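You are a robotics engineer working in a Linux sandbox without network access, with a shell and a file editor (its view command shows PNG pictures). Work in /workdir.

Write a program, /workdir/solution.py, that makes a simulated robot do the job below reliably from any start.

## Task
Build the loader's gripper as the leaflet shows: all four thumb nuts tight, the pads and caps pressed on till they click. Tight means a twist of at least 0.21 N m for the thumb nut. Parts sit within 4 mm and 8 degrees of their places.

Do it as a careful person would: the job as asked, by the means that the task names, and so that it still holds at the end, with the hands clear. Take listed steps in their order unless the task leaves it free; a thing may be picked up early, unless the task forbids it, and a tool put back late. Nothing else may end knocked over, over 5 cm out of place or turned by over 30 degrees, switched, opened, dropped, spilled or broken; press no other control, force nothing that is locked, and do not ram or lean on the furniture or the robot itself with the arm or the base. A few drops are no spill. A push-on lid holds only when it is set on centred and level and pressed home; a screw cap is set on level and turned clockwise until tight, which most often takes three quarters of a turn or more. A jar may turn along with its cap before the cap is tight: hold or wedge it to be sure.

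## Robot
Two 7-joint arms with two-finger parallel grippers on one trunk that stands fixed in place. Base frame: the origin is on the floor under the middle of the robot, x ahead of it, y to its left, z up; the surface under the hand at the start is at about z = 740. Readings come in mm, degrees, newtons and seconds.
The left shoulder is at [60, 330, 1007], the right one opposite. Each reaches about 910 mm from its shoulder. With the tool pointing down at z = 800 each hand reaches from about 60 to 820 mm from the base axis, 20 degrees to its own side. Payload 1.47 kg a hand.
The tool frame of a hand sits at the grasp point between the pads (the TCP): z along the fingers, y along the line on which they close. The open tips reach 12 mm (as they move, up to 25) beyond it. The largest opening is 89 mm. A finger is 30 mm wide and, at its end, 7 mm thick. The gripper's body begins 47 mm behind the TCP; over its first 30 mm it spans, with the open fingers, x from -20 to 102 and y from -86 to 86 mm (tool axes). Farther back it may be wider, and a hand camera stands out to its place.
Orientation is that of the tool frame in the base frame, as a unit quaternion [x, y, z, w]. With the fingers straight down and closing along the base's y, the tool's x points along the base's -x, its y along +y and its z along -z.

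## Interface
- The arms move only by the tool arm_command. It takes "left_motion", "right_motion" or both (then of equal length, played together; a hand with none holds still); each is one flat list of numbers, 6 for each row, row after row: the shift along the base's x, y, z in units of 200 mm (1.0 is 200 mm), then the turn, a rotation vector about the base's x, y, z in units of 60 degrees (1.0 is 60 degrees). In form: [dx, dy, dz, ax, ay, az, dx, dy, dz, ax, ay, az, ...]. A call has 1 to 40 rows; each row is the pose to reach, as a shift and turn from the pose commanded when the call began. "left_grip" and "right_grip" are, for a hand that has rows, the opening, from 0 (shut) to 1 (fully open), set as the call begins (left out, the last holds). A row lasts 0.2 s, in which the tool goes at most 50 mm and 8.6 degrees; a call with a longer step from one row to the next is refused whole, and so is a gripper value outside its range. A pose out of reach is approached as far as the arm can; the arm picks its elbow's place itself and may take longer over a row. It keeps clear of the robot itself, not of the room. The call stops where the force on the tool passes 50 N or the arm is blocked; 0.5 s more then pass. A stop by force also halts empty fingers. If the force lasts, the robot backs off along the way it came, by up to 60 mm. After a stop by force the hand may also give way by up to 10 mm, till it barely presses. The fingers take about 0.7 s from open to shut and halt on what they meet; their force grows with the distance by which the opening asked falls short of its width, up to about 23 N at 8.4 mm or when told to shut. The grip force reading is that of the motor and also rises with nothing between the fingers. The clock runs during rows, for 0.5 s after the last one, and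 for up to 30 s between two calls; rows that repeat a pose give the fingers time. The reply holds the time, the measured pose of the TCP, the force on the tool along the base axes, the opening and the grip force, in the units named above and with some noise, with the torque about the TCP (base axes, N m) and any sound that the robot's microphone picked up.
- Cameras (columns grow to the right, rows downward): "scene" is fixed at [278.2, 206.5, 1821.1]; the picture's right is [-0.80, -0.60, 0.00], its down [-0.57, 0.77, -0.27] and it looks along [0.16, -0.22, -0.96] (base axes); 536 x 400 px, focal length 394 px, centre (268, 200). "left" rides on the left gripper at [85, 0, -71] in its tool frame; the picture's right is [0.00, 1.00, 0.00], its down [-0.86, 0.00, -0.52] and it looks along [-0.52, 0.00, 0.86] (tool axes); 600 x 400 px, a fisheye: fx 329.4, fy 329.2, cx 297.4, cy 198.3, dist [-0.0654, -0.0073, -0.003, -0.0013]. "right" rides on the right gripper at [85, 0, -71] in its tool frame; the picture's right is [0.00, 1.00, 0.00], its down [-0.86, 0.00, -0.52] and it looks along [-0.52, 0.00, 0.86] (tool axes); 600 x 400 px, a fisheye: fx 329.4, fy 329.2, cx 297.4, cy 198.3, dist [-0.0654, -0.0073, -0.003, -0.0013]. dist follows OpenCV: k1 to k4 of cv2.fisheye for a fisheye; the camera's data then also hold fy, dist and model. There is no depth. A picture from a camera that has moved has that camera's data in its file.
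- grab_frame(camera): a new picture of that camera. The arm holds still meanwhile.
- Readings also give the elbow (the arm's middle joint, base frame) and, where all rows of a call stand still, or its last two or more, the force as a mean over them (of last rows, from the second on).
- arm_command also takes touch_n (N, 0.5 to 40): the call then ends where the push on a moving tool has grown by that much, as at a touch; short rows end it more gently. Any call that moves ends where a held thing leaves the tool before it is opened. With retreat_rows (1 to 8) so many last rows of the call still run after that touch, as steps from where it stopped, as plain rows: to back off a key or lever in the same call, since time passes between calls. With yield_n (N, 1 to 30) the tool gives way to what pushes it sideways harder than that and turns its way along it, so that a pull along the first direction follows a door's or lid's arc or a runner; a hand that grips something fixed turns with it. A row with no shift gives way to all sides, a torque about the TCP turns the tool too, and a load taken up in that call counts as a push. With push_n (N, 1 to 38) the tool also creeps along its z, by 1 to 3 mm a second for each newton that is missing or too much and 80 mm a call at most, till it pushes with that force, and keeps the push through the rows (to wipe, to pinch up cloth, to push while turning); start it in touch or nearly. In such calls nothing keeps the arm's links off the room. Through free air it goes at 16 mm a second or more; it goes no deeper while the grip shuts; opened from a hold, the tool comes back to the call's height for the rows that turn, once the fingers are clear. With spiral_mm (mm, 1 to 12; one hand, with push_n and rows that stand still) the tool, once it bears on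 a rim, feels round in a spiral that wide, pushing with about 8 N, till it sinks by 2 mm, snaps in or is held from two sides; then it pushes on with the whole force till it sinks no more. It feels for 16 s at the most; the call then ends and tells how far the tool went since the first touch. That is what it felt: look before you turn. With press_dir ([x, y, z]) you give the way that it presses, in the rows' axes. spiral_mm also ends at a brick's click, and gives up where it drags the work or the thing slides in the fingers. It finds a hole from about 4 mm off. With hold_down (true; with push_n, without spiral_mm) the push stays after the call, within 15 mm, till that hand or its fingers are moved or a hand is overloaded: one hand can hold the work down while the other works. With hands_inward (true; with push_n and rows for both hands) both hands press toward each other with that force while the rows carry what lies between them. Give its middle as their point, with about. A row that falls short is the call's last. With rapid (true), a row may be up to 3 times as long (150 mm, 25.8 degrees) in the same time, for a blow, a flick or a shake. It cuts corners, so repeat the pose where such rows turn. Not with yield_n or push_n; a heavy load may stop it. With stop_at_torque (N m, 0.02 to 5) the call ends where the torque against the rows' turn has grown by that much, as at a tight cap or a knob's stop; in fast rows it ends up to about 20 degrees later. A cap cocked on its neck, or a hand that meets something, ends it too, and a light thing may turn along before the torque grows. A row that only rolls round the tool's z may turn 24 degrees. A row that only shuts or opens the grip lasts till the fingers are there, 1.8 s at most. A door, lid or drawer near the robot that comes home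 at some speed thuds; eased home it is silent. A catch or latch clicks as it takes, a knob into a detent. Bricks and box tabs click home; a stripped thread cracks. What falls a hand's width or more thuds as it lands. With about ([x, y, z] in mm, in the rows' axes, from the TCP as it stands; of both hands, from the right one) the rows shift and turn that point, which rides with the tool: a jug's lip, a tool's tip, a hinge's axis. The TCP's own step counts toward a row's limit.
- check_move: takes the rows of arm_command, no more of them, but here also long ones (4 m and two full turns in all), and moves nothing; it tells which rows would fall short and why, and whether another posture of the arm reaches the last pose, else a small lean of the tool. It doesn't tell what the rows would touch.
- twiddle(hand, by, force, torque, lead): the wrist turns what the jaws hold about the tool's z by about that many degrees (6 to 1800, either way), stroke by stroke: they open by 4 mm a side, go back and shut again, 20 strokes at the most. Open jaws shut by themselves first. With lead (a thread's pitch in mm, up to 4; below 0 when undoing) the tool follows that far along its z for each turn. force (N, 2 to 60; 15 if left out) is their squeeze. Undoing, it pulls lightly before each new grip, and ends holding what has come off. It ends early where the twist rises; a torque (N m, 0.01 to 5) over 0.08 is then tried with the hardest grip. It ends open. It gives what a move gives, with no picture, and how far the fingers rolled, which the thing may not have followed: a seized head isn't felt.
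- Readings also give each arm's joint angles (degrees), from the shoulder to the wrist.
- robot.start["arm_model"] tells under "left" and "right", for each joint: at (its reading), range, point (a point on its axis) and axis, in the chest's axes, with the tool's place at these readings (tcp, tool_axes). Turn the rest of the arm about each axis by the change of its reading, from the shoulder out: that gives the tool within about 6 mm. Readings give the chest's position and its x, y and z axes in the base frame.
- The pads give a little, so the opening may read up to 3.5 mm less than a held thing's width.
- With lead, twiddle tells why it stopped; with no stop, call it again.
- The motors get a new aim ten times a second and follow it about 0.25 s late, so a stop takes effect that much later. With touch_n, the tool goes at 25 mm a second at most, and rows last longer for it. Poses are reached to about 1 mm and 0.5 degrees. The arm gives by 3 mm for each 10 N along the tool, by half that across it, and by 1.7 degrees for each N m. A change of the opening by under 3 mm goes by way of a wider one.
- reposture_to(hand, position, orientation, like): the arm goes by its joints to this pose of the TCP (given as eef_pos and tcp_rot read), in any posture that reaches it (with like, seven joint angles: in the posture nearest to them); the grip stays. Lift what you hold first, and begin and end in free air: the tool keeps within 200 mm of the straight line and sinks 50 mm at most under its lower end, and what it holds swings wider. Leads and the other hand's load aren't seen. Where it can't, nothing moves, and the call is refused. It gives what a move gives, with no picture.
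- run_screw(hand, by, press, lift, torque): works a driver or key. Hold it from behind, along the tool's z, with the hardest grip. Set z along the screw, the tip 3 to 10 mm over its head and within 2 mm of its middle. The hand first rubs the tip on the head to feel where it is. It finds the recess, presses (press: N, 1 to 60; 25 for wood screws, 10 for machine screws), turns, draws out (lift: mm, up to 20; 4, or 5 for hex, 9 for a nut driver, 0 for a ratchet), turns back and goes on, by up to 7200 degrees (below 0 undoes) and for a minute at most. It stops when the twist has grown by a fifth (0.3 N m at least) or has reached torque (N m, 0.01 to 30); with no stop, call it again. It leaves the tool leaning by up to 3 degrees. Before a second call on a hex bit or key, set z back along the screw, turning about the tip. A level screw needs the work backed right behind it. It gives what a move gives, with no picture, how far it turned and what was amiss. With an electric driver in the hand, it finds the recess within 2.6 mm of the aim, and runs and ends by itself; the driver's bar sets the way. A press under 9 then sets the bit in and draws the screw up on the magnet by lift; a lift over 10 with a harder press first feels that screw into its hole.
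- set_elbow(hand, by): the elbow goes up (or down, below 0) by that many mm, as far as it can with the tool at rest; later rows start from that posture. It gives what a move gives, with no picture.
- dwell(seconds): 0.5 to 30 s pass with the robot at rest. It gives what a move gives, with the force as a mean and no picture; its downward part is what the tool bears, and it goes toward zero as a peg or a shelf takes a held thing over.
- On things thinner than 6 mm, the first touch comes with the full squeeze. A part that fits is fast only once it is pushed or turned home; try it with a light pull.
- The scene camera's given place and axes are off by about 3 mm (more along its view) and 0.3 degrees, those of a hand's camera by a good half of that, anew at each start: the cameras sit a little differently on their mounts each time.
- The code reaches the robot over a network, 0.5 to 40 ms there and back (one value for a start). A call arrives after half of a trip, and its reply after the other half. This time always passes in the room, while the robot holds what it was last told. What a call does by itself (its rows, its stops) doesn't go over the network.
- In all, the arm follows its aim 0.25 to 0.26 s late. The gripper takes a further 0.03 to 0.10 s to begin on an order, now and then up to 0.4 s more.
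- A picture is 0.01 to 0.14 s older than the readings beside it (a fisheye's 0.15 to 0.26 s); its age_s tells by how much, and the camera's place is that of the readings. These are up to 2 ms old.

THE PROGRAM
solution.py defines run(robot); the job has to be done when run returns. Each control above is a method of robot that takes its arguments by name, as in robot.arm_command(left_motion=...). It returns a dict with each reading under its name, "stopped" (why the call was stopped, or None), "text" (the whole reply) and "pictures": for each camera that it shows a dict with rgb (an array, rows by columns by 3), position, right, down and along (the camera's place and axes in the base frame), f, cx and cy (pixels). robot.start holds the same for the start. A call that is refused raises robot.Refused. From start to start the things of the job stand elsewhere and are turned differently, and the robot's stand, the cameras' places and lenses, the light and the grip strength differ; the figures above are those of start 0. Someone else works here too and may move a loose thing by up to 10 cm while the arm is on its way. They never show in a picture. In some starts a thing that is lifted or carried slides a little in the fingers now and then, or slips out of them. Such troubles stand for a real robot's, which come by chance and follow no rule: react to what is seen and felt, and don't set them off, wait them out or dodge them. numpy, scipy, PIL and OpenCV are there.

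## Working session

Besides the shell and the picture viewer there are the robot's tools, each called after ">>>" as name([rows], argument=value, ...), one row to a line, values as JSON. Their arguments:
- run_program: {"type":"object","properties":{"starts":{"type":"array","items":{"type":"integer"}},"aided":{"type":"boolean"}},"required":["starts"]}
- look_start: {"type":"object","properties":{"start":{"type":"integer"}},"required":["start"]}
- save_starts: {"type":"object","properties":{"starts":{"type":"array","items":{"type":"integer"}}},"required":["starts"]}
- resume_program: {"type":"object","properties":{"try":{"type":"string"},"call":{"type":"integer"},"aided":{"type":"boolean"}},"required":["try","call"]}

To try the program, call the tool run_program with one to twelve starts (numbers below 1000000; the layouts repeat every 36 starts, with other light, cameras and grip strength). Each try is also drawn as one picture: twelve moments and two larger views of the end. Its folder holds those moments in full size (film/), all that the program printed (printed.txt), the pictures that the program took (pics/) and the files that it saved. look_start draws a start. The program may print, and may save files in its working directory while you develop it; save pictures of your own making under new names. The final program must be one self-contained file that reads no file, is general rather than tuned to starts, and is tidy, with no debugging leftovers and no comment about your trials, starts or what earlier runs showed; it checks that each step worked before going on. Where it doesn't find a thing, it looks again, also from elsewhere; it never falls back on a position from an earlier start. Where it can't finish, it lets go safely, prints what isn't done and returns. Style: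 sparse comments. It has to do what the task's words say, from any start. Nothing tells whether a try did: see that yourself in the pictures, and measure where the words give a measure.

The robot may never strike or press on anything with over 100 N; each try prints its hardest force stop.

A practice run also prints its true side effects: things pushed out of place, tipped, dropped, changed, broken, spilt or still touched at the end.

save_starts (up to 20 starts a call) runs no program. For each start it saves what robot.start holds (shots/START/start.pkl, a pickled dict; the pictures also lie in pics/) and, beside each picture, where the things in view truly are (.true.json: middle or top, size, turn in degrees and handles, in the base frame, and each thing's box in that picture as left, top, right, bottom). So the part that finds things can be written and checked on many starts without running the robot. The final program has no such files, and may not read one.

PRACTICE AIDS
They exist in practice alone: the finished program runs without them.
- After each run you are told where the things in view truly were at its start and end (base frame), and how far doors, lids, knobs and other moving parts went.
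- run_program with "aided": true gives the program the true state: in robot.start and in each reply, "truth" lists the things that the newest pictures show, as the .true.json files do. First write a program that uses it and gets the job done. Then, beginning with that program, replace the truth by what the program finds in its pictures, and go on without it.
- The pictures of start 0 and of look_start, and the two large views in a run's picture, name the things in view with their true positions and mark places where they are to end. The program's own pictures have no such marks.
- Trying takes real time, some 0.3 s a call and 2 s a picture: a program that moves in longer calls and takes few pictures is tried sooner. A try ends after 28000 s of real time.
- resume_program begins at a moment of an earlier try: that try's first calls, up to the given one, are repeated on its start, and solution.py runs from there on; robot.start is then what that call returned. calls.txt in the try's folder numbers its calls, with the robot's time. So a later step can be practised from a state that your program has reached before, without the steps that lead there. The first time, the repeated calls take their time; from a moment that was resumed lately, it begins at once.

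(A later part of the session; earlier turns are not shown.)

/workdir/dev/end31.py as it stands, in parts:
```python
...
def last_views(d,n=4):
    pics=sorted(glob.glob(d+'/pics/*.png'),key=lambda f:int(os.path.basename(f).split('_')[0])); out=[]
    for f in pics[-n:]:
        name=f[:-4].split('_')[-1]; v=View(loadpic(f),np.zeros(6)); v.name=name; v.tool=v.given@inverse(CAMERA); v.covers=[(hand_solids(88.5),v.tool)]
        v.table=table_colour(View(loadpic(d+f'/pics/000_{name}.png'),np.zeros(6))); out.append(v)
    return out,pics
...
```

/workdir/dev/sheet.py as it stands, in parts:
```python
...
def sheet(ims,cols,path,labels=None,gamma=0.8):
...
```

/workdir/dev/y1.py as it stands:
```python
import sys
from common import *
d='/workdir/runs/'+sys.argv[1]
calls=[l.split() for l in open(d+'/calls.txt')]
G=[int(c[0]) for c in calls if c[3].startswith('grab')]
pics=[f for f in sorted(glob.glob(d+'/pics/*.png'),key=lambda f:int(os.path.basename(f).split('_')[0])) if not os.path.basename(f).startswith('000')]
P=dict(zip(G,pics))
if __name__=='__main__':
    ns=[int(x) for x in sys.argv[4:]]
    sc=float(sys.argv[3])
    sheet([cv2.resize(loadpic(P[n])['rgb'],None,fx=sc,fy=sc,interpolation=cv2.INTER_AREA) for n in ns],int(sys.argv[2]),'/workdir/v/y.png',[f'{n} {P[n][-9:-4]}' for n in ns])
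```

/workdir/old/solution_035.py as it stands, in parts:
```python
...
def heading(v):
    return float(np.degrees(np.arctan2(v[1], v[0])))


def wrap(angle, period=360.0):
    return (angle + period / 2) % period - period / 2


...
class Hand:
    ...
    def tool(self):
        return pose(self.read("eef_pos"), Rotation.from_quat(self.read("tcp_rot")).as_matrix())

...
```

>>> run_program(starts=[12045,12082,12119,12156,12193,12230,12267,12305,12342,12379,12418,12455])

```text
start 12045: the program ran to its end; ended at 1472 s after 504 calls; force stops 0; side effects: none; picture: runs/035_start12045/film.png
truly, at the start (base frame, mm): air cylinder middle [484.0, 346.0, 761.0], turned 151.0 degrees; slide rail middle [655.0, -39.0, 745.0], turned 36.0 degrees; flanged bush middle [475.0, 174.0, 751.0], turned -29.0 degrees; finger lever middle [348.0, 28.0, 755.0], turned -88.0 degrees; toggle link middle [412.0, 116.0, 746.0], turned -54.0 degrees; spacer sleeve middle [476.0, -566.0, 749.0], turned 166.0 degrees; flanged bush middle [627.0, 231.0, 751.0], turned -1.0 degrees; finger lever middle [408.0, -49.0, 755.0], turned 79.0 degrees; toggle link middle [597.0, -407.0, 746.0], turned -100.0 degrees; spacer sleeve middle [510.0, -456.0, 749.0], turned 93.0 degrees; cover plate middle [505.0, -367.0, 745.0], turned 12.0 degrees; jaw pad middle [382.0, -210.0, 751.0], turned 40.0 degrees; port cap middle [345.0, 201.0, 753.0], turned 27.0 degrees; jaw pad middle [661.0, -453.0, 751.0], turned 11.0 degrees; port cap middle [307.0, 177.0, 753.0], turned -37.0 degrees; thumb nut middle [473.0, -510.0, 758.0], turned 60.0 degrees
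truly, at the end (base frame, mm): air cylinder middle [524.0, 39.0, 793.0], turned -90.0 degrees; slide rail middle [525.0, -149.0, 777.0], turned -90.0 degrees; finger lever middle [556.0, -135.0, 797.0], turned -95.0 degrees; toggle link middle [498.0, -25.0, 800.0], turned 54.0 degrees; spacer sleeve middle [560.0, -75.0, 803.0], turned -149.0 degrees; flanged bush middle [561.0, -76.0, 783.0], turned -64.0 degrees; finger lever middle [493.0, -134.0, 797.0], turned -85.0 degrees; toggle link middle [550.0, -26.0, 800.0], turned -56.0 degrees; spacer sleeve middle [489.0, -75.0, 803.0], turned 138.0 degrees; cover plate middle [525.0, -62.0, 817.0], turned -90.0 degrees; jaw pad middle [501.0, -224.0, 805.0], turned 105.0 degrees; port cap middle [524.0, 38.0, 817.0], turned -138.0 degrees; jaw pad middle [548.0, -225.0, 805.0], turned 36.0 degrees; port cap middle [524.0, 82.0, 817.0], turned 23.0 degrees; thumb nut middle [565.0, 60.0, 802.0], turned -53.0 degrees; thumb nut middle [561.0, -75.0, 840.0], turned 22.0 degrees
Trying again: the flanged bush isn't where it was.
The gripper is built.

start 12082: the program ran to its end; ended at 1441 s after 484 calls; force stops 0; side effects: none; picture: runs/035_start12082/film.png
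truly, at the start (base frame, mm): air cylinder middle [579.0, 314.0, 761.0], turned -49.0 degrees; slide rail middle [668.0, 23.0, 745.0], turned 170.0 degrees; flanged bush middle [564.0, 162.0, 751.0], turned -83.0 degrees; finger lever middle [517.0, 206.0, 755.0], turned -178.0 degrees; toggle link middle [336.0, 36.0, 746.0], turned -16.0 degrees; spacer sleeve middle [329.0, -92.0, 749.0], turned -3.0 degrees; flanged bush middle [377.0, 150.0, 751.0], turned -94.0 degrees; finger lever middle [326.0, -238.0, 755.0], turned -93.0 degrees; toggle link middle [520.0, -319.0, 746.0], turned -66.0 degrees; spacer sleeve middle [576.0, -359.0, 749.0], turned -9.0 degrees; cover plate middle [460.0, -489.0, 745.0], turned 10.0 degrees; jaw pad middle [377.0, -500.0, 751.0], turned -121.0 degrees; port cap middle [618.0, -78.0, 753.0], turned -97.0 degrees; jaw pad middle [629.0, -545.0, 751.0], turned -158.0 degrees; port cap middle [385.0, 288.0, 753.0], turned 144.0 degrees; thumb nut middle [381.0, -260.0, 758.0], turned -142.0 degrees
truly, at the end (base frame, mm): air cylinder middle [525.0, 39.0, 793.0], turned -90.0 degrees; slide rail middle [525.0, -150.0, 777.0], turned -90.0 degrees; flanged bush middle [561.0, -75.0, 783.0], turned -129.0 degrees; finger lever middle [556.0, -135.0, 797.0], turned -95.0 degrees; toggle link middle [500.0, -26.0, 800.0], turned 55.0 degrees; spacer sleeve middle [489.0, -75.0, 803.0], turned -17.0 degrees; finger lever middle [495.0, -135.0, 797.0], turned -85.0 degrees; toggle link middle [551.0, -25.0, 800.0], turned 126.0 degrees; spacer sleeve middle [561.0, -75.0, 803.0], turned 21.0 degrees; cover plate middle [526.0, -61.0, 817.0], turned -90.0 degrees; jaw pad middle [503.0, -225.0, 805.0], turned -27.0 degrees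; port cap middle [525.0, 82.0, 817.0], turned 171.0 degrees; jaw pad middle [549.0, -225.0, 805.0], turned 137.0 degrees; port cap middle [525.0, 38.0, 817.0], turned 129.0 degrees; thumb nut middle [561.0, -75.0, 840.0], turned -153.0 degrees; thumb nut middle [489.0, -75.0, 840.0], turned 55.0 degrees
The gripper is built.

start 12119: the program ran to its end; ended at 1483 s after 517 calls; force stops 0; side effects: none; picture: runs/035_start12119/film.png
truly, at the start (base frame, mm): air cylinder middle [750.0, 432.0, 761.0], turned 27.0 degrees; slide rail middle [697.0, 16.0, 745.0], turned 143.0 degrees; flanged bush middle [486.0, 300.0, 751.0], turned -102.0 degrees; finger lever middle [438.0, 105.0, 755.0], turned -94.0 degrees; toggle link middle [389.0, -304.0, 746.0], turned 156.0 degrees; spacer sleeve middle [681.0, -220.0, 749.0], turned -83.0 degrees; flanged bush middle [536.0, 261.0, 751.0], turned -180.0 degrees; finger lever middle [368.0, -107.0, 755.0], turned -86.0 degrees; toggle link middle [491.0, -282.0, 746.0], turned 99.0 degrees; spacer sleeve middle [489.0, -116.0, 749.0], turned -70.0 degrees; cover plate middle [597.0, -237.0, 745.0], turned 85.0 degrees; jaw pad middle [662.0, -465.0, 751.0], turned -129.0 degrees; port cap middle [458.0, 406.0, 753.0], turned 149.0 degrees; jaw pad middle [376.0, -399.0, 751.0], turned 13.0 degrees; port cap middle [348.0, 58.0, 753.0], turned 176.0 degrees; thumb nut middle [428.0, -96.0, 758.0], turned -156.0 degrees
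truly, at the end (base frame, mm): air cylinder middle [576.0, 139.0, 793.0], turned -90.0 degrees; slide rail middle [576.0, -49.0, 777.0], turned -89.0 degrees; flanged bush middle [611.0, 25.0, 783.0], turned -119.0 degrees; finger lever middle [606.0, -35.0, 797.0], turned -94.0 degrees; toggle link middle [601.0, 75.0, 800.0], turned -56.0 degrees; spacer sleeve middle [611.0, 25.0, 803.0], turned 7.0 degrees; flanged bush middle [539.0, 25.0, 783.0], turned 120.0 degrees; finger lever middle [545.0, -35.0, 797.0], turned -85.0 degrees; toggle link middle [550.0, 74.0, 800.0], turned -124.0 degrees; spacer sleeve middle [540.0, 25.0, 803.0], turned 19.0 degrees; cover plate middle [575.0, 39.0, 817.0], turned -90.0 degrees; jaw pad middle [552.0, -125.0, 805.0], turned 146.0 degrees; port cap middle [576.0, 138.0, 817.0], turned 135.0 degrees; jaw pad middle [600.0, -125.0, 805.0], turned 69.0 degrees; port cap middle [575.0, 182.0, 817.0], turned -124.0 degrees; thumb nut middle [615.0, 160.0, 802.0], turned -135.0 degrees
Trying again: the fingers missed.
Trying again: the air cylinder isn't where it was.
Trying again: the cover plate slipped out.
The gripper is built.

start 12156: the program ran to its end; ended at 1505 s after 518 calls; force stops 0; side effects: none; picture: runs/035_start12156/film.png
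truly, at the start (base frame, mm): air cylinder middle [657.0, 363.0, 761.0], turned -47.0 degrees; slide rail middle [335.0, -6.0, 745.0], turned 165.0 degrees; flanged bush middle [423.0, 381.0, 751.0], turned -33.0 degrees; finger lever middle [377.0, 296.0, 755.0], turned 5.0 degrees; toggle link middle [420.0, 151.0, 746.0], turned 85.0 degrees; spacer sleeve middle [661.0, -380.0, 749.0], turned 6.0 degrees; flanged bush middle [345.0, 245.0, 751.0], turned -115.0 degrees; finger lever middle [336.0, -173.0, 755.0], turned -84.0 degrees; toggle link middle [280.0, -235.0, 746.0], turned 88.0 degrees; spacer sleeve middle [303.0, -367.0, 749.0], turned 87.0 degrees; cover plate middle [672.0, -288.0, 745.0], turned -89.0 degrees; jaw pad middle [483.0, -278.0, 751.0], turned -111.0 degrees; port cap middle [483.0, 415.0, 753.0], turned -48.0 degrees; jaw pad middle [662.0, -69.0, 751.0], turned -172.0 degrees; port cap middle [381.0, 203.0, 753.0], turned 148.0 degrees; thumb nut middle [564.0, -289.0, 758.0], turned -139.0 degrees
truly, at the end (base frame, mm): air cylinder middle [525.0, 89.0, 793.0], turned -90.0 degrees; slide rail middle [525.0, -99.0, 777.0], turned 90.0 degrees; flanged bush middle [561.0, -25.0, 783.0], turned -78.0 degrees; finger lever middle [556.0, -85.0, 797.0], turned -95.0 degrees; toggle link middle [551.0, 24.0, 800.0], turned -56.0 degrees; spacer sleeve middle [562.0, -25.0, 803.0], turned -159.0 degrees; finger lever middle [493.0, -84.0, 797.0], turned -86.0 degrees; toggle link middle [500.0, 25.0, 800.0], turned -127.0 degrees; spacer sleeve middle [489.0, -25.0, 803.0], turned 132.0 degrees; cover plate middle [526.0, -11.0, 817.0], turned -90.0 degrees; jaw pad middle [549.0, -175.0, 805.0], turned -87.0 degrees; port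 cap middle [525.0, 88.0, 817.0], turned -78.0 degrees; jaw pad middle [500.0, -175.0, 805.0], turned -122.0 degrees; port cap middle [525.0, 132.0, 817.0], turned -167.0 degrees; thumb nut middle [485.0, 110.0, 802.0], turned 109.0 degrees; thumb nut middle [561.0, -25.0, 840.0], turned -134.0 degrees
The gripper is built.

start 12193: the program ran to its end; ended at 1543 s after 545 calls; force stops 0; side effects: none; picture: runs/035_start12193/film.png
truly, at the start (base frame, mm): air cylinder middle [390.0, 327.0, 761.0], turned 92.0 degrees; slide rail middle [705.0, 8.0, 745.0], turned 50.0 degrees; flanged bush middle [350.0, -10.0, 751.0], turned 56.0 degrees; finger lever middle [387.0, 135.0, 755.0], turned -106.0 degrees; toggle link middle [495.0, 219.0, 746.0], turned 169.0 degrees; spacer sleeve middle [523.0, -294.0, 749.0], turned -163.0 degrees; flanged bush middle [494.0, 278.0, 751.0], turned 38.0 degrees; finger lever middle [420.0, -139.0, 755.0], turned 116.0 degrees; toggle link middle [603.0, -397.0, 746.0], turned -19.0 degrees; spacer sleeve middle [536.0, -340.0, 749.0], turned 29.0 degrees; cover plate middle [458.0, -455.0, 745.0], turned 0.0 degrees; jaw pad middle [555.0, -458.0, 751.0], turned -116.0 degrees; port cap middle [680.0, 171.0, 753.0], turned 7.0 degrees; jaw pad middle [696.0, -142.0, 751.0], turned -112.0 degrees; port cap middle [577.0, 228.0, 753.0], turned -125.0 degrees; thumb nut middle [793.0, -356.0, 758.0], turned -158.0 degrees
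truly, at the end (base frame, mm): air cylinder middle [575.0, 39.0, 793.0], turned -90.0 degrees; slide rail middle [575.0, -149.0, 777.0], turned 90.0 degrees; flanged bush middle [539.0, -75.0, 783.0], turned 75.0 degrees; finger lever middle [544.0, -135.0, 797.0], turned -85.0 degrees; toggle link middle [549.0, -25.0, 800.0], turned -124.0 degrees; spacer sleeve middle [539.0, -75.0, 803.0], turned -149.0 degrees; flanged bush middle [611.0, -75.0, 783.0], turned 100.0 degrees; finger lever middle [607.0, -133.0, 797.0], turned -95.0 degrees; toggle link middle [601.0, -24.0, 800.0], turned 126.0 degrees; spacer sleeve middle [612.0, -75.0, 803.0], turned 59.0 degrees; cover plate middle [576.0, -61.0, 817.0], turned -90.0 degrees; jaw pad middle [600.0, -223.0, 805.0], turned -81.0 degrees; port cap middle [575.0, 82.0, 817.0], turned 38.0 degrees; jaw pad middle [551.0, -226.0, 805.0], turned -108.0 degrees; port cap middle [575.0, 38.0, 817.0], turned -141.0 degrees; thumb nut middle [539.0, -75.0, 840.0], turned -154.0 degrees
Trying again: the toggle link slipped out.
The gripper is built.

start 12230: the program ran to its end; ended at 1615 s after 584 calls; force stops 0; side effects: none; picture: runs/035_start12230/film.png
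truly, at the start (base frame, mm): air cylinder middle [546.0, 428.0, 761.0], turned -95.0 degrees; slide rail middle [490.0, 131.0, 745.0], turned 140.0 degrees; flanged bush middle [700.0, 255.0, 751.0], turned -57.0 degrees; finger lever middle [401.0, 175.0, 755.0], turned -89.0 degrees; toggle link middle [778.0, 68.0, 746.0], turned -145.0 degrees; spacer sleeve middle [426.0, -424.0, 749.0], turned -27.0 degrees; flanged bush middle [782.0, 267.0, 751.0], turned 67.0 degrees; finger lever middle [437.0, -142.0, 755.0], turned -74.0 degrees; toggle link middle [525.0, -117.0, 746.0], turned -31.0 degrees; spacer sleeve middle [513.0, -361.0, 749.0], turned -137.0 degrees; cover plate middle [649.0, -275.0, 745.0], turned 69.0 degrees; jaw pad middle [514.0, -6.0, 751.0], turned 121.0 degrees; port cap middle [457.0, -3.0, 753.0], turned -139.0 degrees; jaw pad middle [749.0, -163.0, 751.0], turned -65.0 degrees; port cap middle [662.0, 346.0, 753.0], turned 50.0 degrees; thumb nut middle [528.0, -203.0, 758.0], turned -161.0 degrees
truly, at the end (base frame, mm): air cylinder middle [625.0, 139.0, 793.0], turned -90.0 degrees; slide rail middle [625.0, -50.0, 777.0], turned -90.0 degrees; finger lever middle [655.0, -35.0, 797.0], turned -95.0 degrees; toggle link middle [600.0, 74.0, 800.0], turned 55.0 degrees; flanged bush middle [590.0, 25.0, 783.0], turned 53.0 degrees; finger lever middle [594.0, -35.0, 797.0], turned -85.0 degrees; toggle link middle [650.0, 75.0, 800.0], turned -56.0 degrees; spacer sleeve middle [589.0, 24.0, 803.0], turned -92.0 degrees; cover plate middle [624.0, 38.0, 817.0], turned -90.0 degrees; jaw pad middle [647.0, -125.0, 805.0], turned 41.0 degrees; port cap middle [625.0, 182.0, 817.0], turned -79.0 degrees; jaw pad middle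 [602.0, -125.0, 805.0], turned 45.0 degrees; port cap middle [625.0, 138.0, 817.0], turned 21.0 degrees; thumb nut middle [665.0, 160.0, 802.0], turned -155.0 degrees; thumb nut middle [585.0, 160.0, 802.0], turned 171.0 degrees; thumb nut middle [661.0, 25.0, 840.0], turned 58.0 degrees
Trying again: the fingers missed.
Trying again: the slide rail isn't where it was.
The gripper is built.

start 12267: the program ran to its end; ended at 1535 s after 533 calls; force stops 0; side effects: none; picture: runs/035_start12267/film.png
truly, at the start (base frame, mm): air cylinder middle [615.0, 292.0, 761.0], turned 87.0 degrees; slide rail middle [352.0, 67.0, 745.0], turned 61.0 degrees; flanged bush middle [441.0, 187.0, 751.0], turned 80.0 degrees; finger lever middle [623.0, -55.0, 755.0], turned 88.0 degrees; toggle link middle [342.0, 225.0, 746.0], turned -27.0 degrees; spacer sleeve middle [372.0, -29.0, 749.0], turned -33.0 degrees; flanged bush middle [670.0, 79.0, 751.0], turned -39.0 degrees; finger lever middle [353.0, -231.0, 755.0], turned -92.0 degrees; toggle link middle [715.0, -312.0, 746.0], turned -13.0 degrees; spacer sleeve middle [687.0, -242.0, 749.0], turned -50.0 degrees; cover plate middle [452.0, -449.0, 745.0], turned 6.0 degrees; jaw pad middle [430.0, -118.0, 751.0], turned 37.0 degrees; port cap middle [317.0, -90.0, 753.0], turned 67.0 degrees; jaw pad middle [442.0, -340.0, 751.0], turned -100.0 degrees; port cap middle [362.0, 334.0, 753.0], turned 77.0 degrees; thumb nut middle [607.0, -345.0, 758.0], turned -50.0 degrees
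truly, at the end (base frame, mm): air cylinder middle [525.0, 39.0, 793.0], turned -90.0 degrees; slide rail middle [526.0, -149.0, 777.0], turned 90.0 degrees; flanged bush middle [561.0, -75.0, 783.0], turned 67.0 degrees; finger lever middle [494.0, -133.0, 797.0], turned -85.0 degrees; toggle link middle [500.0, -25.0, 800.0], turned 53.0 degrees; spacer sleeve middle [490.0, -75.0, 803.0], turned -32.0 degrees; finger lever middle [556.0, -133.0, 797.0], turned -95.0 degrees; toggle link middle [551.0, -25.0, 800.0], turned 127.0 degrees; spacer sleeve middle [561.0, -74.0, 803.0], turned 88.0 degrees; cover plate middle [526.0, -61.0, 817.0], turned -90.0 degrees; jaw pad middle [501.0, -224.0, 805.0], turned -3.0 degrees; port cap middle [525.0, 82.0, 817.0], turned -129.0 degrees; jaw pad middle [549.0, -223.0, 805.0], turned -46.0 degrees; port cap middle [525.0, 38.0, 817.0], turned 47.0 degrees; thumb nut middle [489.0, -75.0, 840.0], turned -163.0 degrees; thumb nut middle [561.0, -75.0, 840.0], turned -43.0 degrees
Trying again: the finger lever slipped out.
Trying again: the spacer sleeve isn't where it was.
The gripper is built.

start 12305: the program ran to its end; ended at 1698 s after 620 calls; force stops 0; side effects: none; picture: runs/035_start12305/film.png
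truly, at the start (base frame, mm): air cylinder middle [666.0, 190.0, 761.0], turned 97.0 degrees; slide rail middle [485.0, 140.0, 745.0], turned 158.0 degrees; flanged bush middle [463.0, 271.0, 751.0], turned -60.0 degrees; finger lever middle [419.0, 50.0, 755.0], turned -92.0 degrees; toggle link middle [515.0, -28.0, 746.0], turned 59.0 degrees; spacer sleeve middle [748.0, -164.0, 749.0], turned -132.0 degrees; flanged bush middle [727.0, 76.0, 751.0], turned -17.0 degrees; finger lever middle [443.0, -216.0, 755.0], turned -83.0 degrees; toggle link middle [728.0, -90.0, 746.0], turned 29.0 degrees; spacer sleeve middle [500.0, -387.0, 749.0], turned -88.0 degrees; cover plate middle [608.0, -320.0, 745.0], turned 37.0 degrees; jaw pad middle [560.0, -411.0, 751.0], turned -17.0 degrees; port cap middle [416.0, 281.0, 753.0], turned 142.0 degrees; jaw pad middle [495.0, -259.0, 751.0], turned -1.0 degrees; port cap middle [505.0, 236.0, 753.0], turned -24.0 degrees; thumb nut middle [458.0, -464.0, 758.0], turned 154.0 degrees
truly, at the end (base frame, mm): air cylinder middle [625.0, 39.0, 793.0], turned -90.0 degrees; slide rail middle [625.0, -150.0, 777.0], turned 90.0 degrees; finger lever middle [594.0, -135.0, 797.0], turned -86.0 degrees; toggle link middle [600.0, -26.0, 800.0], turned 56.0 degrees; spacer sleeve middle [589.0, -76.0, 803.0], turned 63.0 degrees; flanged bush middle [589.0, -75.0, 783.0], turned -2.0 degrees; finger lever middle [656.0, -135.0, 797.0], turned -95.0 degrees; toggle link middle [652.0, -25.0, 800.0], turned 124.0 degrees; cover plate middle [625.0, -62.0, 817.0], turned -90.0 degrees; jaw pad middle [649.0, -225.0, 805.0], turned -7.0 degrees; port cap middle [625.0, 38.0, 817.0], turned 127.0 degrees; jaw pad middle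 [601.0, -226.0, 805.0], turned 63.0 degrees; port cap middle [625.0, 82.0, 817.0], turned 6.0 degrees; thumb nut middle [585.0, 60.0, 802.0], turned -175.0 degrees; thumb nut middle [661.0, -75.0, 840.0], turned -125.0 degrees; thumb nut middle [589.0, -75.0, 840.0], turned -22.0 degrees
Trying again: the thumb nut didn't come tight.
Trying again: the finger lever isn't where it was.
The gripper is built.

start 12342: the program ran to its end; ended at 1461 s after 508 calls; force stops 0; side effects: none; picture: runs/035_start12342/film.png
truly, at the start (base frame, mm): air cylinder middle [617.0, 313.0, 761.0], turned 162.0 degrees; slide rail middle [482.0, -71.0, 745.0], turned 174.0 degrees; flanged bush middle [456.0, 363.0, 751.0], turned -142.0 degrees; finger lever middle [429.0, 111.0, 755.0], turned -88.0 degrees; toggle link middle [672.0, -393.0, 746.0], turned -144.0 degrees; spacer sleeve middle [499.0, -418.0, 749.0], turned -152.0 degrees; flanged bush middle [721.0, 185.0, 751.0], turned 68.0 degrees; finger lever middle [410.0, -180.0, 755.0], turned -77.0 degrees; toggle link middle [748.0, -42.0, 746.0], turned -50.0 degrees; spacer sleeve middle [515.0, -490.0, 749.0], turned -29.0 degrees; cover plate middle [721.0, -278.0, 745.0], turned -48.0 degrees; jaw pad middle [724.0, -106.0, 751.0], turned -176.0 degrees; port cap middle [572.0, 193.0, 753.0], turned 35.0 degrees; jaw pad middle [760.0, -384.0, 751.0], turned 112.0 degrees; port cap middle [504.0, 234.0, 753.0], turned -127.0 degrees; thumb nut middle [552.0, -378.0, 758.0], turned -29.0 degrees
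truly, at the end (base frame, mm): air cylinder middle [625.0, 39.0, 793.0], turned -90.0 degrees; slide rail middle [625.0, -149.0, 777.0], turned 90.0 degrees; finger lever middle [595.0, -134.0, 797.0], turned -85.0 degrees; toggle link middle [651.0, -25.0, 800.0], turned 125.0 degrees; spacer sleeve middle [589.0, -75.0, 803.0], turned -122.0 degrees; flanged bush middle [589.0, -75.0, 783.0], turned 39.0 degrees; finger lever middle [656.0, -134.0, 797.0], turned -95.0 degrees; toggle link middle [600.0, -25.0, 800.0], turned 55.0 degrees; cover plate middle [625.0, -61.0, 817.0], turned -90.0 degrees; jaw pad middle [602.0, -225.0, 805.0], turned 99.0 degrees; port cap middle [625.0, 82.0, 817.0], turned 66.0 degrees; jaw pad middle [649.0, -224.0, 805.0], turned 168.0 degrees; port cap middle [625.0, 38.0, 817.0], turned -66.0 degrees; thumb nut middle [585.0, 60.0, 802.0], turned -143.0 degrees; thumb nut middle [589.0, -75.0, 840.0], turned -102.0 degrees; thumb nut middle [661.0, -75.0, 840.0], turned 139.0 degrees
The gripper is built.

start 12379: the program ran to its end; ended at 1533 s after 539 calls; force stops 0; side effects: none; picture: runs/035_start12379/film.png
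truly, at the start (base frame, mm): air cylinder middle [624.0, 380.0, 761.0], turned 11.0 degrees; slide rail middle [505.0, 387.0, 745.0], turned -16.0 degrees; flanged bush middle [456.0, 246.0, 751.0], turned 78.0 degrees; finger lever middle [363.0, 112.0, 755.0], turned -85.0 degrees; toggle link middle [697.0, 35.0, 746.0], turned -140.0 degrees; spacer sleeve middle [477.0, -437.0, 749.0], turned -1.0 degrees; flanged bush middle [462.0, 184.0, 751.0], turned -123.0 degrees; finger lever middle [371.0, -189.0, 755.0], turned -76.0 degrees; toggle link middle [453.0, -81.0, 746.0], turned -107.0 degrees; spacer sleeve middle [741.0, -433.0, 749.0], turned -112.0 degrees; cover plate middle [501.0, -343.0, 745.0], turned -60.0 degrees; jaw pad middle [462.0, -235.0, 751.0], turned 110.0 degrees; port cap middle [478.0, 48.0, 753.0], turned -129.0 degrees; jaw pad middle [633.0, -264.0, 751.0], turned -29.0 degrees; port cap middle [430.0, 88.0, 753.0], turned 119.0 degrees; thumb nut middle [601.0, -358.0, 758.0], turned -101.0 degrees
truly, at the end (base frame, mm): air cylinder middle [576.0, 89.0, 793.0], turned -90.0 degrees; slide rail middle [576.0, -99.0, 777.0], turned 90.0 degrees; flanged bush middle [611.0, -25.0, 783.0], turned 48.0 degrees; finger lever middle [606.0, -84.0, 797.0], turned -95.0 degrees; toggle link middle [549.0, 26.0, 800.0], turned 54.0 degrees; spacer sleeve middle [611.0, -25.0, 803.0], turned 29.0 degrees; flanged bush middle [539.0, -25.0, 783.0], turned -127.0 degrees; finger lever middle [544.0, -84.0, 797.0], turned -85.0 degrees; toggle link middle [601.0, 26.0, 800.0], turned 125.0 degrees; spacer sleeve middle [539.0, -25.0, 803.0], turned -67.0 degrees; cover plate middle [575.0, -11.0, 817.0], turned -91.0 degrees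; jaw pad middle [553.0, -174.0, 805.0], turned 116.0 degrees; port cap middle [576.0, 88.0, 817.0], turned 172.0 degrees; jaw pad middle [599.0, -174.0, 805.0], turned -18.0 degrees; port cap middle [576.0, 132.0, 817.0], turned 179.0 degrees; thumb nut middle [611.0, -25.0, 840.0], turned -61.0 degrees
Trying again: the fingers missed.
Trying again: the thumb nut isn't where it was.
The gripper is built.

start 12418: the program ran to its end; ended at 1665 s after 585 calls; force stops 0; side effects: none; picture: runs/035_start12418/film.png
truly, at the start (base frame, mm): air cylinder middle [509.0, 324.0, 761.0], turned -17.0 degrees; slide rail middle [672.0, 232.0, 745.0], turned -172.0 degrees; flanged bush middle [767.0, 266.0, 751.0], turned -133.0 degrees; finger lever middle [342.0, 106.0, 755.0], turned -103.0 degrees; toggle link middle [642.0, -224.0, 746.0], turned 143.0 degrees; spacer sleeve middle [380.0, -267.0, 749.0], turned -19.0 degrees; flanged bush middle [374.0, 344.0, 751.0], turned 161.0 degrees; finger lever middle [376.0, -133.0, 755.0], turned -72.0 degrees; toggle link middle [420.0, -398.0, 746.0], turned -109.0 degrees; spacer sleeve middle [436.0, -532.0, 749.0], turned -7.0 degrees; cover plate middle [566.0, -443.0, 745.0], turned -13.0 degrees; jaw pad middle [666.0, -70.0, 751.0], turned -158.0 degrees; port cap middle [438.0, 230.0, 753.0], turned 77.0 degrees; jaw pad middle [646.0, -299.0, 751.0], turned -64.0 degrees; port cap middle [407.0, 288.0, 753.0], turned -47.0 degrees; thumb nut middle [687.0, -429.0, 758.0], turned 158.0 degrees
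truly, at the end (base frame, mm): air cylinder middle [525.0, 88.0, 793.0], turned -90.0 degrees; slide rail middle [526.0, -99.0, 777.0], turned -90.0 degrees; flanged bush middle [489.0, -25.0, 783.0], turned -164.0 degrees; finger lever middle [556.0, -85.0, 797.0], turned -95.0 degrees; toggle link middle [500.0, 25.0, 800.0], turned -125.0 degrees; spacer sleeve middle [561.0, -25.0, 803.0], turned 160.0 degrees; flanged bush middle [561.0, -26.0, 783.0], turned 116.0 degrees; finger lever middle [495.0, -84.0, 797.0], turned -85.0 degrees; toggle link middle [552.0, 24.0, 800.0], turned 126.0 degrees; spacer sleeve middle [490.0, -25.0, 803.0], turned 23.0 degrees; cover plate middle [526.0, -11.0, 817.0], turned -90.0 degrees; jaw pad middle [502.0, -174.0, 805.0], turned -52.0 degrees; port cap middle [525.0, 131.0, 817.0], turned -73.0 degrees; jaw pad middle [548.0, -175.0, 805.0], turned -54.0 degrees; port cap middle [525.0, 87.0, 817.0], turned -61.0 degrees; thumb nut middle [565.0, 110.0, 802.0], turned 48.0 degrees
Trying again: the finger lever isn't seen in its seat.
Trying again: the jaw pad slipped out.
The gripper is built.

start 12455: the program ran to its end; ended at 1474 s after 515 calls; force stops 0; side effects: none; picture: runs/035_start12455/film.png
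truly, at the start (base frame, mm): air cylinder middle [494.0, 353.0, 761.0], turned -169.0 degrees; slide rail middle [712.0, 101.0, 745.0], turned -160.0 degrees; flanged bush middle [417.0, 185.0, 751.0], turned -97.0 degrees; finger lever middle [392.0, 25.0, 755.0], turned -118.0 degrees; toggle link middle [704.0, -132.0, 746.0], turned -148.0 degrees; spacer sleeve middle [359.0, -517.0, 749.0], turned -10.0 degrees; flanged bush middle [494.0, 221.0, 751.0], turned 102.0 degrees; finger lever middle [479.0, -402.0, 755.0], turned 1.0 degrees; toggle link middle [411.0, -478.0, 746.0], turned -124.0 degrees; spacer sleeve middle [819.0, -314.0, 749.0], turned 63.0 degrees; cover plate middle [695.0, -341.0, 745.0], turned -82.0 degrees; jaw pad middle [468.0, -148.0, 751.0], turned -63.0 degrees; port cap middle [504.0, 149.0, 753.0], turned 53.0 degrees; jaw pad middle [526.0, -325.0, 751.0], turned -137.0 degrees; port cap middle [398.0, 255.0, 753.0], turned 46.0 degrees; thumb nut middle [505.0, -272.0, 758.0], turned -141.0 degrees
truly, at the end (base frame, mm): air cylinder middle [575.0, 39.0, 793.0], turned -90.0 degrees; slide rail middle [575.0, -149.0, 777.0], turned -90.0 degrees; flanged bush middle [539.0, -75.0, 783.0], turned -112.0 degrees; finger lever middle [545.0, -134.0, 797.0], turned -85.0 degrees; toggle link middle [550.0, -25.0, 800.0], turned -125.0 degrees; spacer sleeve middle [612.0, -75.0, 803.0], turned 49.0 degrees; flanged bush middle [611.0, -76.0, 783.0], turned 162.0 degrees; finger lever middle [606.0, -135.0, 797.0], turned -95.0 degrees; toggle link middle [601.0, -26.0, 800.0], turned -55.0 degrees; spacer sleeve middle [540.0, -75.0, 803.0], turned 78.0 degrees; cover plate middle [576.0, -61.0, 817.0], turned -90.0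 degrees; jaw pad middle [553.0, -224.0, 805.0], turned -13.0 degrees; port cap middle [574.0, 82.0, 817.0], turned 53.0 degrees; jaw pad middle [599.0, -226.0, 805.0], turned -127.0 degrees; port cap middle [575.0, 38.0, 817.0], turned 47.0 degrees; thumb nut middle [535.0, 60.0, 802.0], turned -105.0 degrees
The gripper is built.
```

```bash
cd /workdir; cd dev; export OMP_NUM_THREADS=1; timeout 500 python3 end31.py 035; cat > y11.py <<'E'
from end31 import *
ims=[];L=[]
for d in sorted(glob.glob('/workdir/runs/035*')):
    V,pics=last_views(d)
    v=min(V,key=lambda v:abs(wrap(heading(v.tool[:,0])-135)))
    ims.append(cv2.resize(v.rgb,None,fx=0.8,fy=0.8,interpolation=cv2.INTER_AREA)); L.append(d[-5:])
sheet(ims,4,'/workdir/v/y.png',L)
E
python3 y11.py; for s in 12305 12418; do echo $s; awk '$4~/twid/{printf "%s:%d ",$1,$2-p} {p=$2} END{print ""}' ../runs/035_start$s/calls.txt; done
```

```text
12045 cal 0.70 cap-1 0.6/+0.7/0.90 | cap1 0.6/+0.6/0.84 | pad-1 0.7/+0.4/0.81 | pad1 1.0/+0.4/0.83 | post-1 0.4/+0.6/0.85 | post1 0.4/+0.2/0.82 | stud-1 0.1/-0.2/0.88 | stud1 0.6/+0.4/0.84
12082 cal 0.70 cap-1 0.8/+1.3/0.83 | cap1 0.9/+1.2/0.74 | pad-1 1.5/-0.0/0.79 | pad1 1.1/+0.3/0.81 | post-1 0.5/+0.4/0.80 | post1 0.5/+0.7/0.81 | stud-1 0.3/+0.2/0.83 | stud1 0.1/+1.0/0.83
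12119 cal 0.72 cap-1 0.8/+1.5/0.89 | cap1 1.0/+1.1/0.80 | pad-1 1.1/+0.7/0.78 | pad1 1.7/+0.7/0.78 | post-1 0.4/+0.6/0.84 | post1 0.5/+0.4/0.83 | stud-1 0.4/+0.6/0.86 | stud1 0.6/-0.3/0.83
12156 cal 0.72 cap-1 0.8/+0.7/0.87 | cap1 0.9/+0.7/0.82 | pad-1 1.7/+0.4/0.85 | pad1 1.1/+0.5/0.73 | post-1 0.4/+0.2/0.81 | post1 0.6/+0.4/0.81 | stud-1 0.3/-0.0/0.86 | stud1 0.5/-0.1/0.82
12193 cal 0.70 cap-1 0.8/+0.7/0.85 | cap1 0.8/+0.7/0.80 | pad-1 1.4/+0.3/0.81 | pad1 1.2/+0.6/0.80 | post-1 0.7/+0.5/0.82 | post1 0.7/+0.4/0.72 | stud-1 0.6/+0.1/0.80 | stud1 0.7/+0.7/0.78
12230 cal 0.68 cap-1 0.9/-0.1/0.87 | cap1 0.8/+0.2/0.82 | pad-1 0.6/+0.7/0.74 | pad1 1.3/+0.3/0.76 | post-1 0.4/+0.1/0.78 | post1 0.4/-0.0/0.75 | stud-1 0.1/+0.4/0.82 | stud1 0.7/-1.2/0.82
12267 cal 0.74 cap-1 0.4/+1.2/0.90 | cap1 0.5/+1.5/0.85 | pad-1 1.9/+1.4/0.88 | pad1 2.2/+1.3/0.88 | post-1 0.5/+1.0/0.82 | post1 0.6/+0.8/0.83 | stud-1 0.2/+0.6/0.87 | stud1 0.5/-0.0/0.85
12305 cal 0.71 cap-1 0.4/+0.1/0.83 | cap1 0.3/+0.3/0.83 | pad-1 1.6/+0.2/0.68 | pad1 1.4/-0.1/0.74 | post-1 0.4/+0.0/0.80 | post1 0.1/+0.3/0.76 | stud-1 0.1/-0.2/0.82 | stud1 0.7/+0.4/0.82
12342 cal 0.70 cap-1 0.8/+0.7/0.90 | cap1 0.7/+0.9/0.84 | pad-1 0.8/+0.2/0.75 | pad1 1.2/-0.0/0.81 | post-1 0.3/+0.4/0.81 | post1 0.3/+0.0/0.81 | stud-1 0.4/+0.2/0.85 | stud1 0.1/+0.3/0.82
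12379 cal 0.75 cap-1 0.8/+0.9/0.88 | cap1 1.0/+0.9/0.83 | pad-1 1.4/-0.1/0.79 | pad1 1.4/+0.3/0.76 | post-1 0.3/+0.1/0.85 | post1 0.3/+0.0/0.81 | stud-1 0.1/-0.2/0.84 | stud1 0.4/+0.8/0.81
12418 cal 0.72 cap-1 0.8/+0.9/0.87 | cap1 0.7/+0.7/0.83 | pad-1 0.6/+0.7/0.77 | pad1 1.2/+0.9/0.72 | post-1 0.4/+0.4/0.81 | post1 0.3/+0.6/0.79 | stud-1 0.2/-0.0/0.89 | stud1 0.4/-0.1/0.84
12455 cal 0.68 cap-1 0.5/+1.1/0.84 | cap1 0.5/+1.1/0.76 | pad-1 0.7/+0.7/0.84 | pad1 0.7/+0.9/0.89 | post-1 0.5/+0.5/0.78 | post1 0.5/+0.6/0.74 | stud-1 0.4/+0.1/0.82 | stud1 0.3/+0.3/0.83
12305
80:19 85:2 90:2 95:2 100:2 105:2 110:2 115:2 162:59 163:60 164:33 188:59 189:61 190:34 420:60 421:59 422:32 498:67 499:62 500:23 
12418
81:51 82:60 83:33 106:52 107:59 108:33 419:52 420:59 421:33 443:59 444:68 445:24 
```

View /workdir/v/y.png

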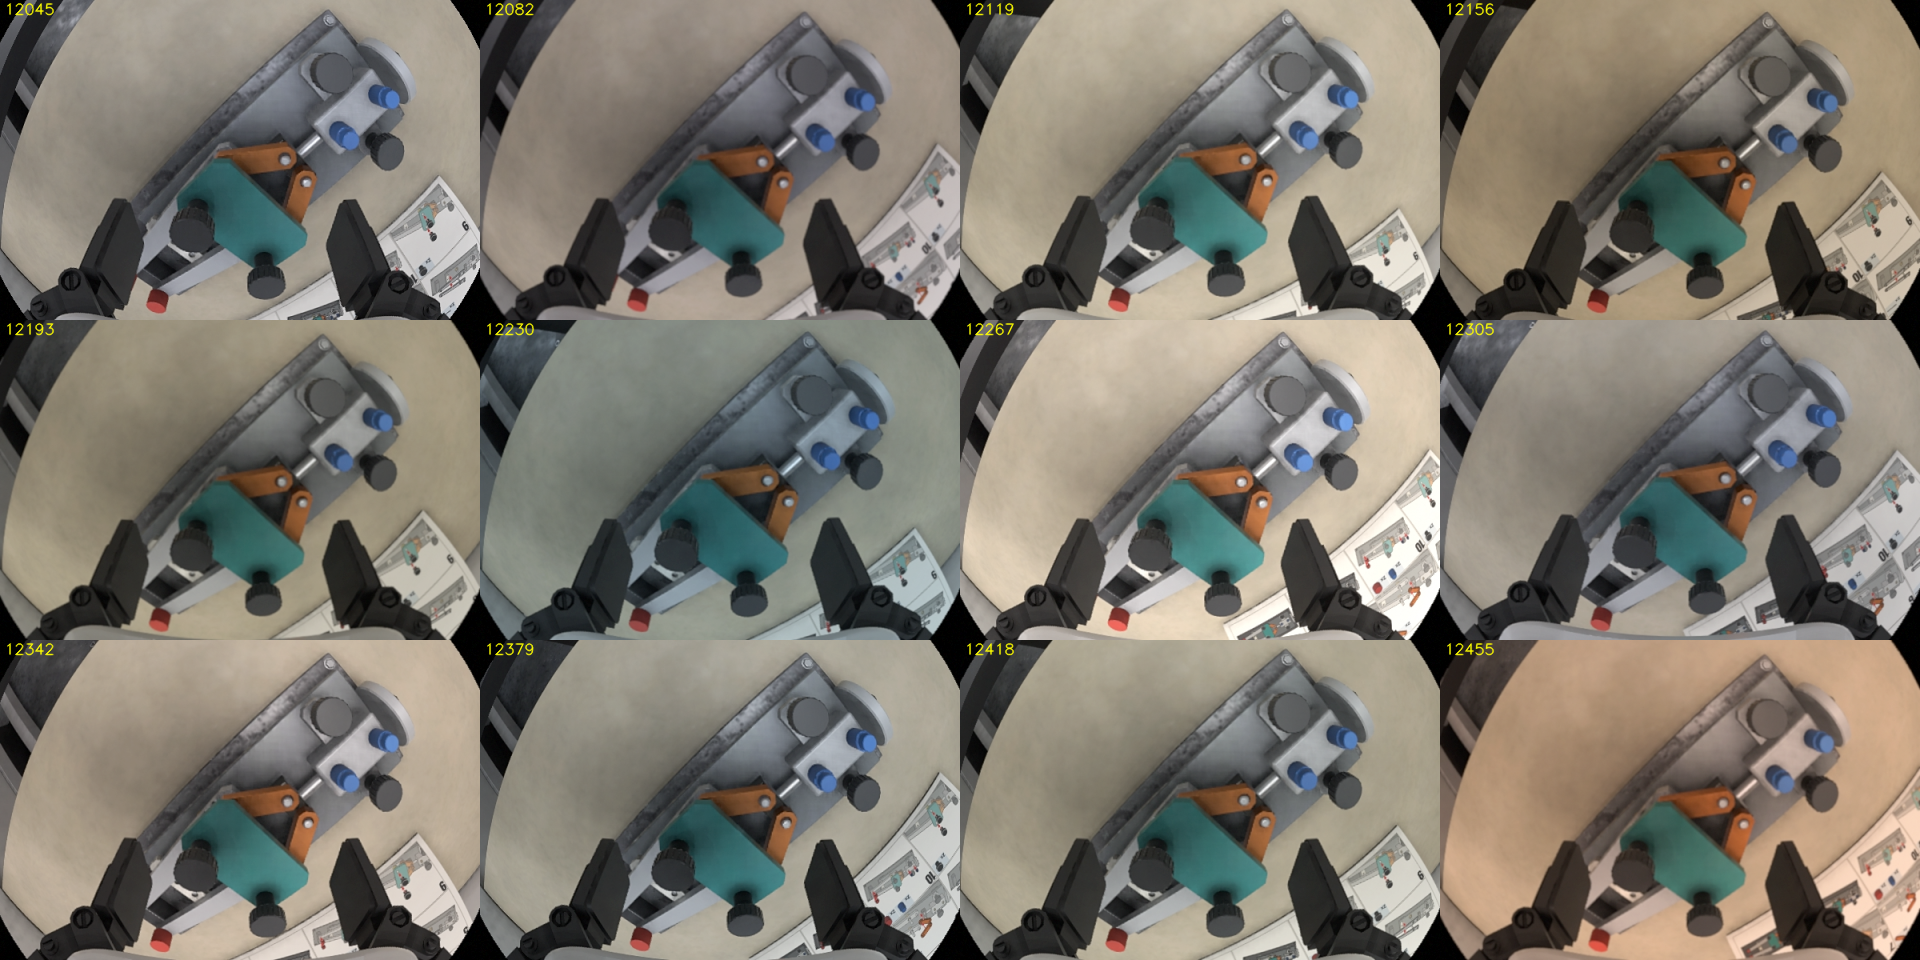

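```bash
cd /workdir/dev; export OMP_NUM_THREADS=1; f(){ awk -v a=$2 -v b=$3 '$1>=a&&$1<=b{printf "%s:%d%s ", $1,$2,substr($4,1,1)} END{print ""}' ../runs/035_start$1/calls.txt; }; f 12305 66 162; f 12418 150 300; python3 y1.py 035_start12305 4 0.66 $(awk '$1>66 && $1<162 && $4~/grab/{print $1}' ../runs/035_start12305/calls.txt | head -16)
```

```text
66:122r 67:123g 68:127a 69:129r 70:129g 71:130a 72:133a 73:134a 74:135g 75:136a 76:139r 77:142a 78:143a 79:146a 80:165t 81:167a 82:168a 83:170r 84:172a 85:174t 86:175a 87:176a 88:177r 89:179a 90:181t 91:182a 92:184a 93:184r 94:186a 95:189t 96:190a 97:191a 98:192r 99:194a 100:196t 101:197a 102:198a 103:199r 104:201a 105:203t 106:205a 107:206a 108:207r 109:209a 110:211t 111:212a 112:213a 113:214r 114:216a 115:218t 116:219a 117:221a 118:221r 119:223a 120:224a 121:226a 122:228r 123:228g 124:231r 125:231g 126:234r 127:235g 128:237r 129:237g 130:242r 131:243g 132:246r 133:246g 134:250r 135:251g 136:261a 137:264r 138:267r 139:267g 140:269a 141:272a 142:273a 143:273g 144:275a 145:279a 146:280a 147:282a 148:283a 149:284a 150:286a 151:289r 152:292r 153:293g 154:294a 155:296a 156:297a 157:298g 158:299a 159:301a 160:302a 161:306a 162:365t 
150:558a 151:566a 152:567a 153:568a 154:569a 155:570a 156:572r 157:572g 158:574r 159:575g 160:578r 161:578g 162:581r 163:581g 164:584a 165:587r 166:588g 167:589a 168:591a 169:592a 170:593g 171:594a 172:597a 173:604a 174:604g 175:607a 176:608a 177:609a 178:610a 179:613r 180:614g 181:616r 182:616g 183:619r 184:620g 185:622r 186:623g 187:625a 188:628r 189:630r 190:631g 191:631a 192:634a 193:635a 194:635g 195:637a 196:639a 197:647a 198:648a 199:649a 200:650a 201:652r 202:652g 203:655r 204:655g 205:658r 206:659g 207:661r 208:661g 209:682r 210:685r 211:685g 212:688r 213:688g 214:691r 215:691g 216:693r 217:694g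 218:700r 219:704r 220:704g 221:707r 222:708g 223:711r 224:711g 225:715r 226:716g 227:719r 228:719g 229:723r 230:723g 231:743r 232:743g 233:747r 234:747g 235:752r 236:752g 237:758r 238:758g 239:761r 240:762g 241:765r 242:765g 243:771r 244:772g 245:776r 246:778r 247:779g 248:785r 249:785g 250:790r 251:793r 252:794g 253:797r 254:797g 255:801r 256:801g 257:822a 258:826r 259:826g 260:827a 261:830a 262:831a 263:831g 264:832a 265:834a 266:842a 267:843a 268:844a 269:845a 270:847r 271:847g 272:850r 273:851g 274:853r 275:854g 276:856r 277:856g 278:859a 279:864r 280:865g 281:866a 282:868a 283:869a 284:870g 285:871a 286:875r 287:879a 288:880a 289:886a 290:887a 291:888a 292:889a 293:891r 294:891g 295:894r 296:894g 297:897r 298:897g 299:900r 300:900g 
```

View /workdir/v/y.png

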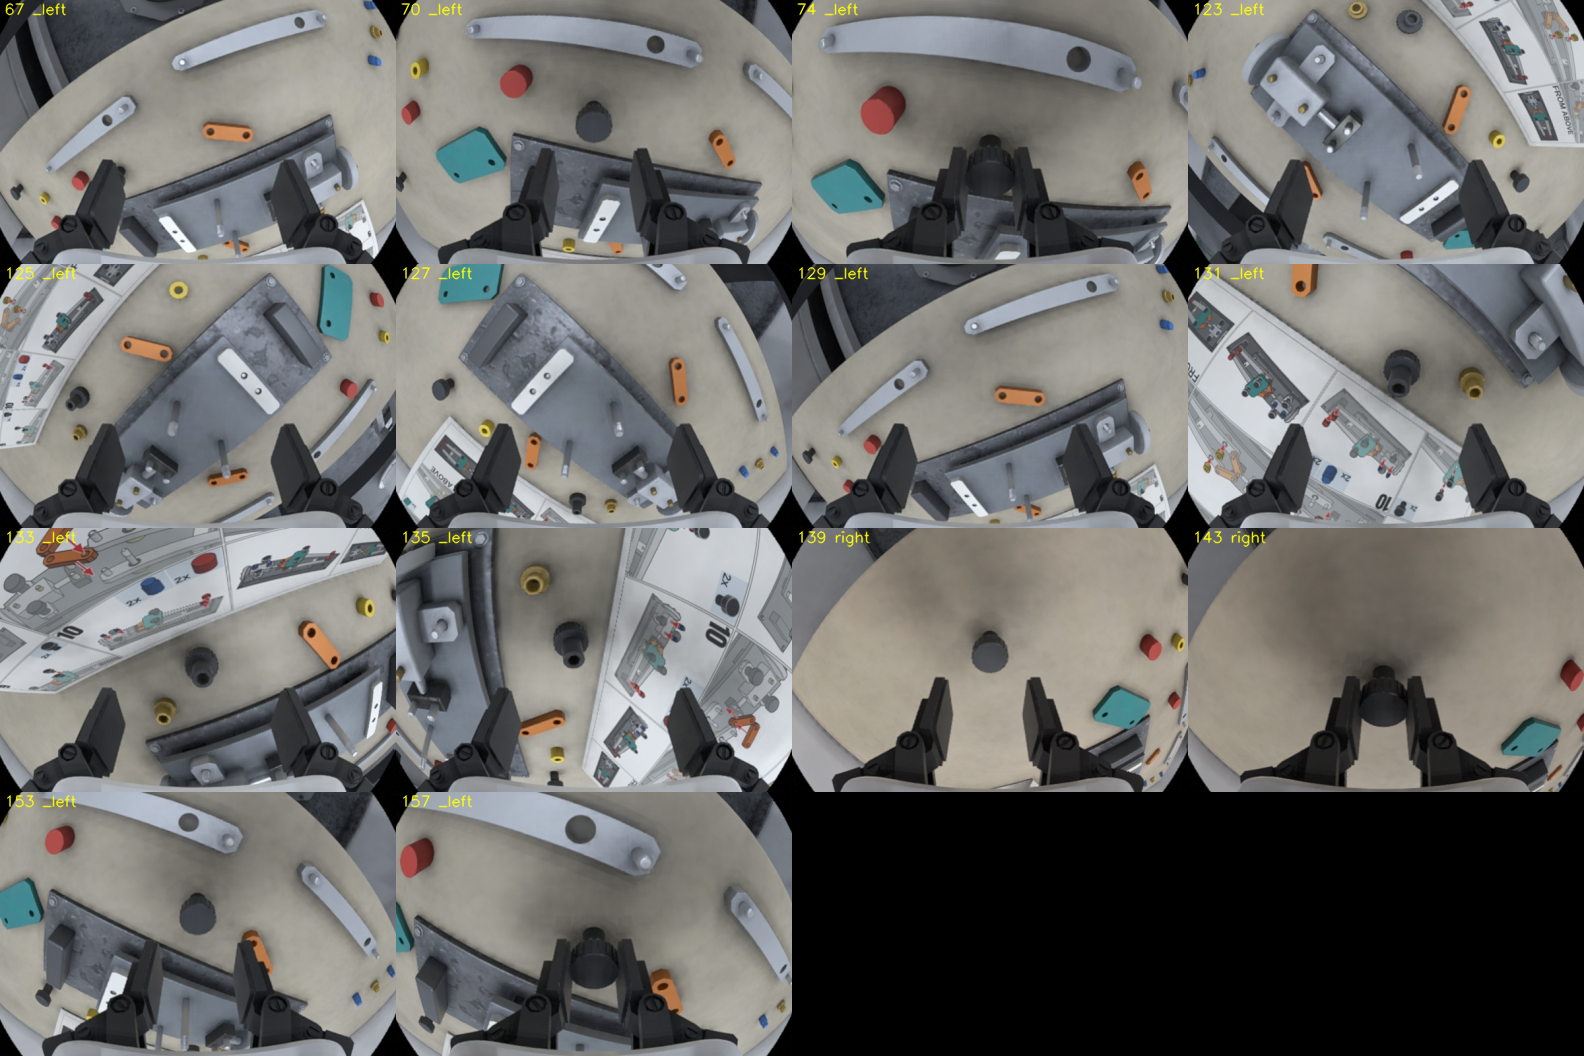

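```bash
cd /workdir/dev; export OMP_NUM_THREADS=1; python3 y1.py 035_start12418 4 0.66 180 182 190 194 202 204 206 208 252 256 259 263 271 273 275 277
```

```text
(no output)
```

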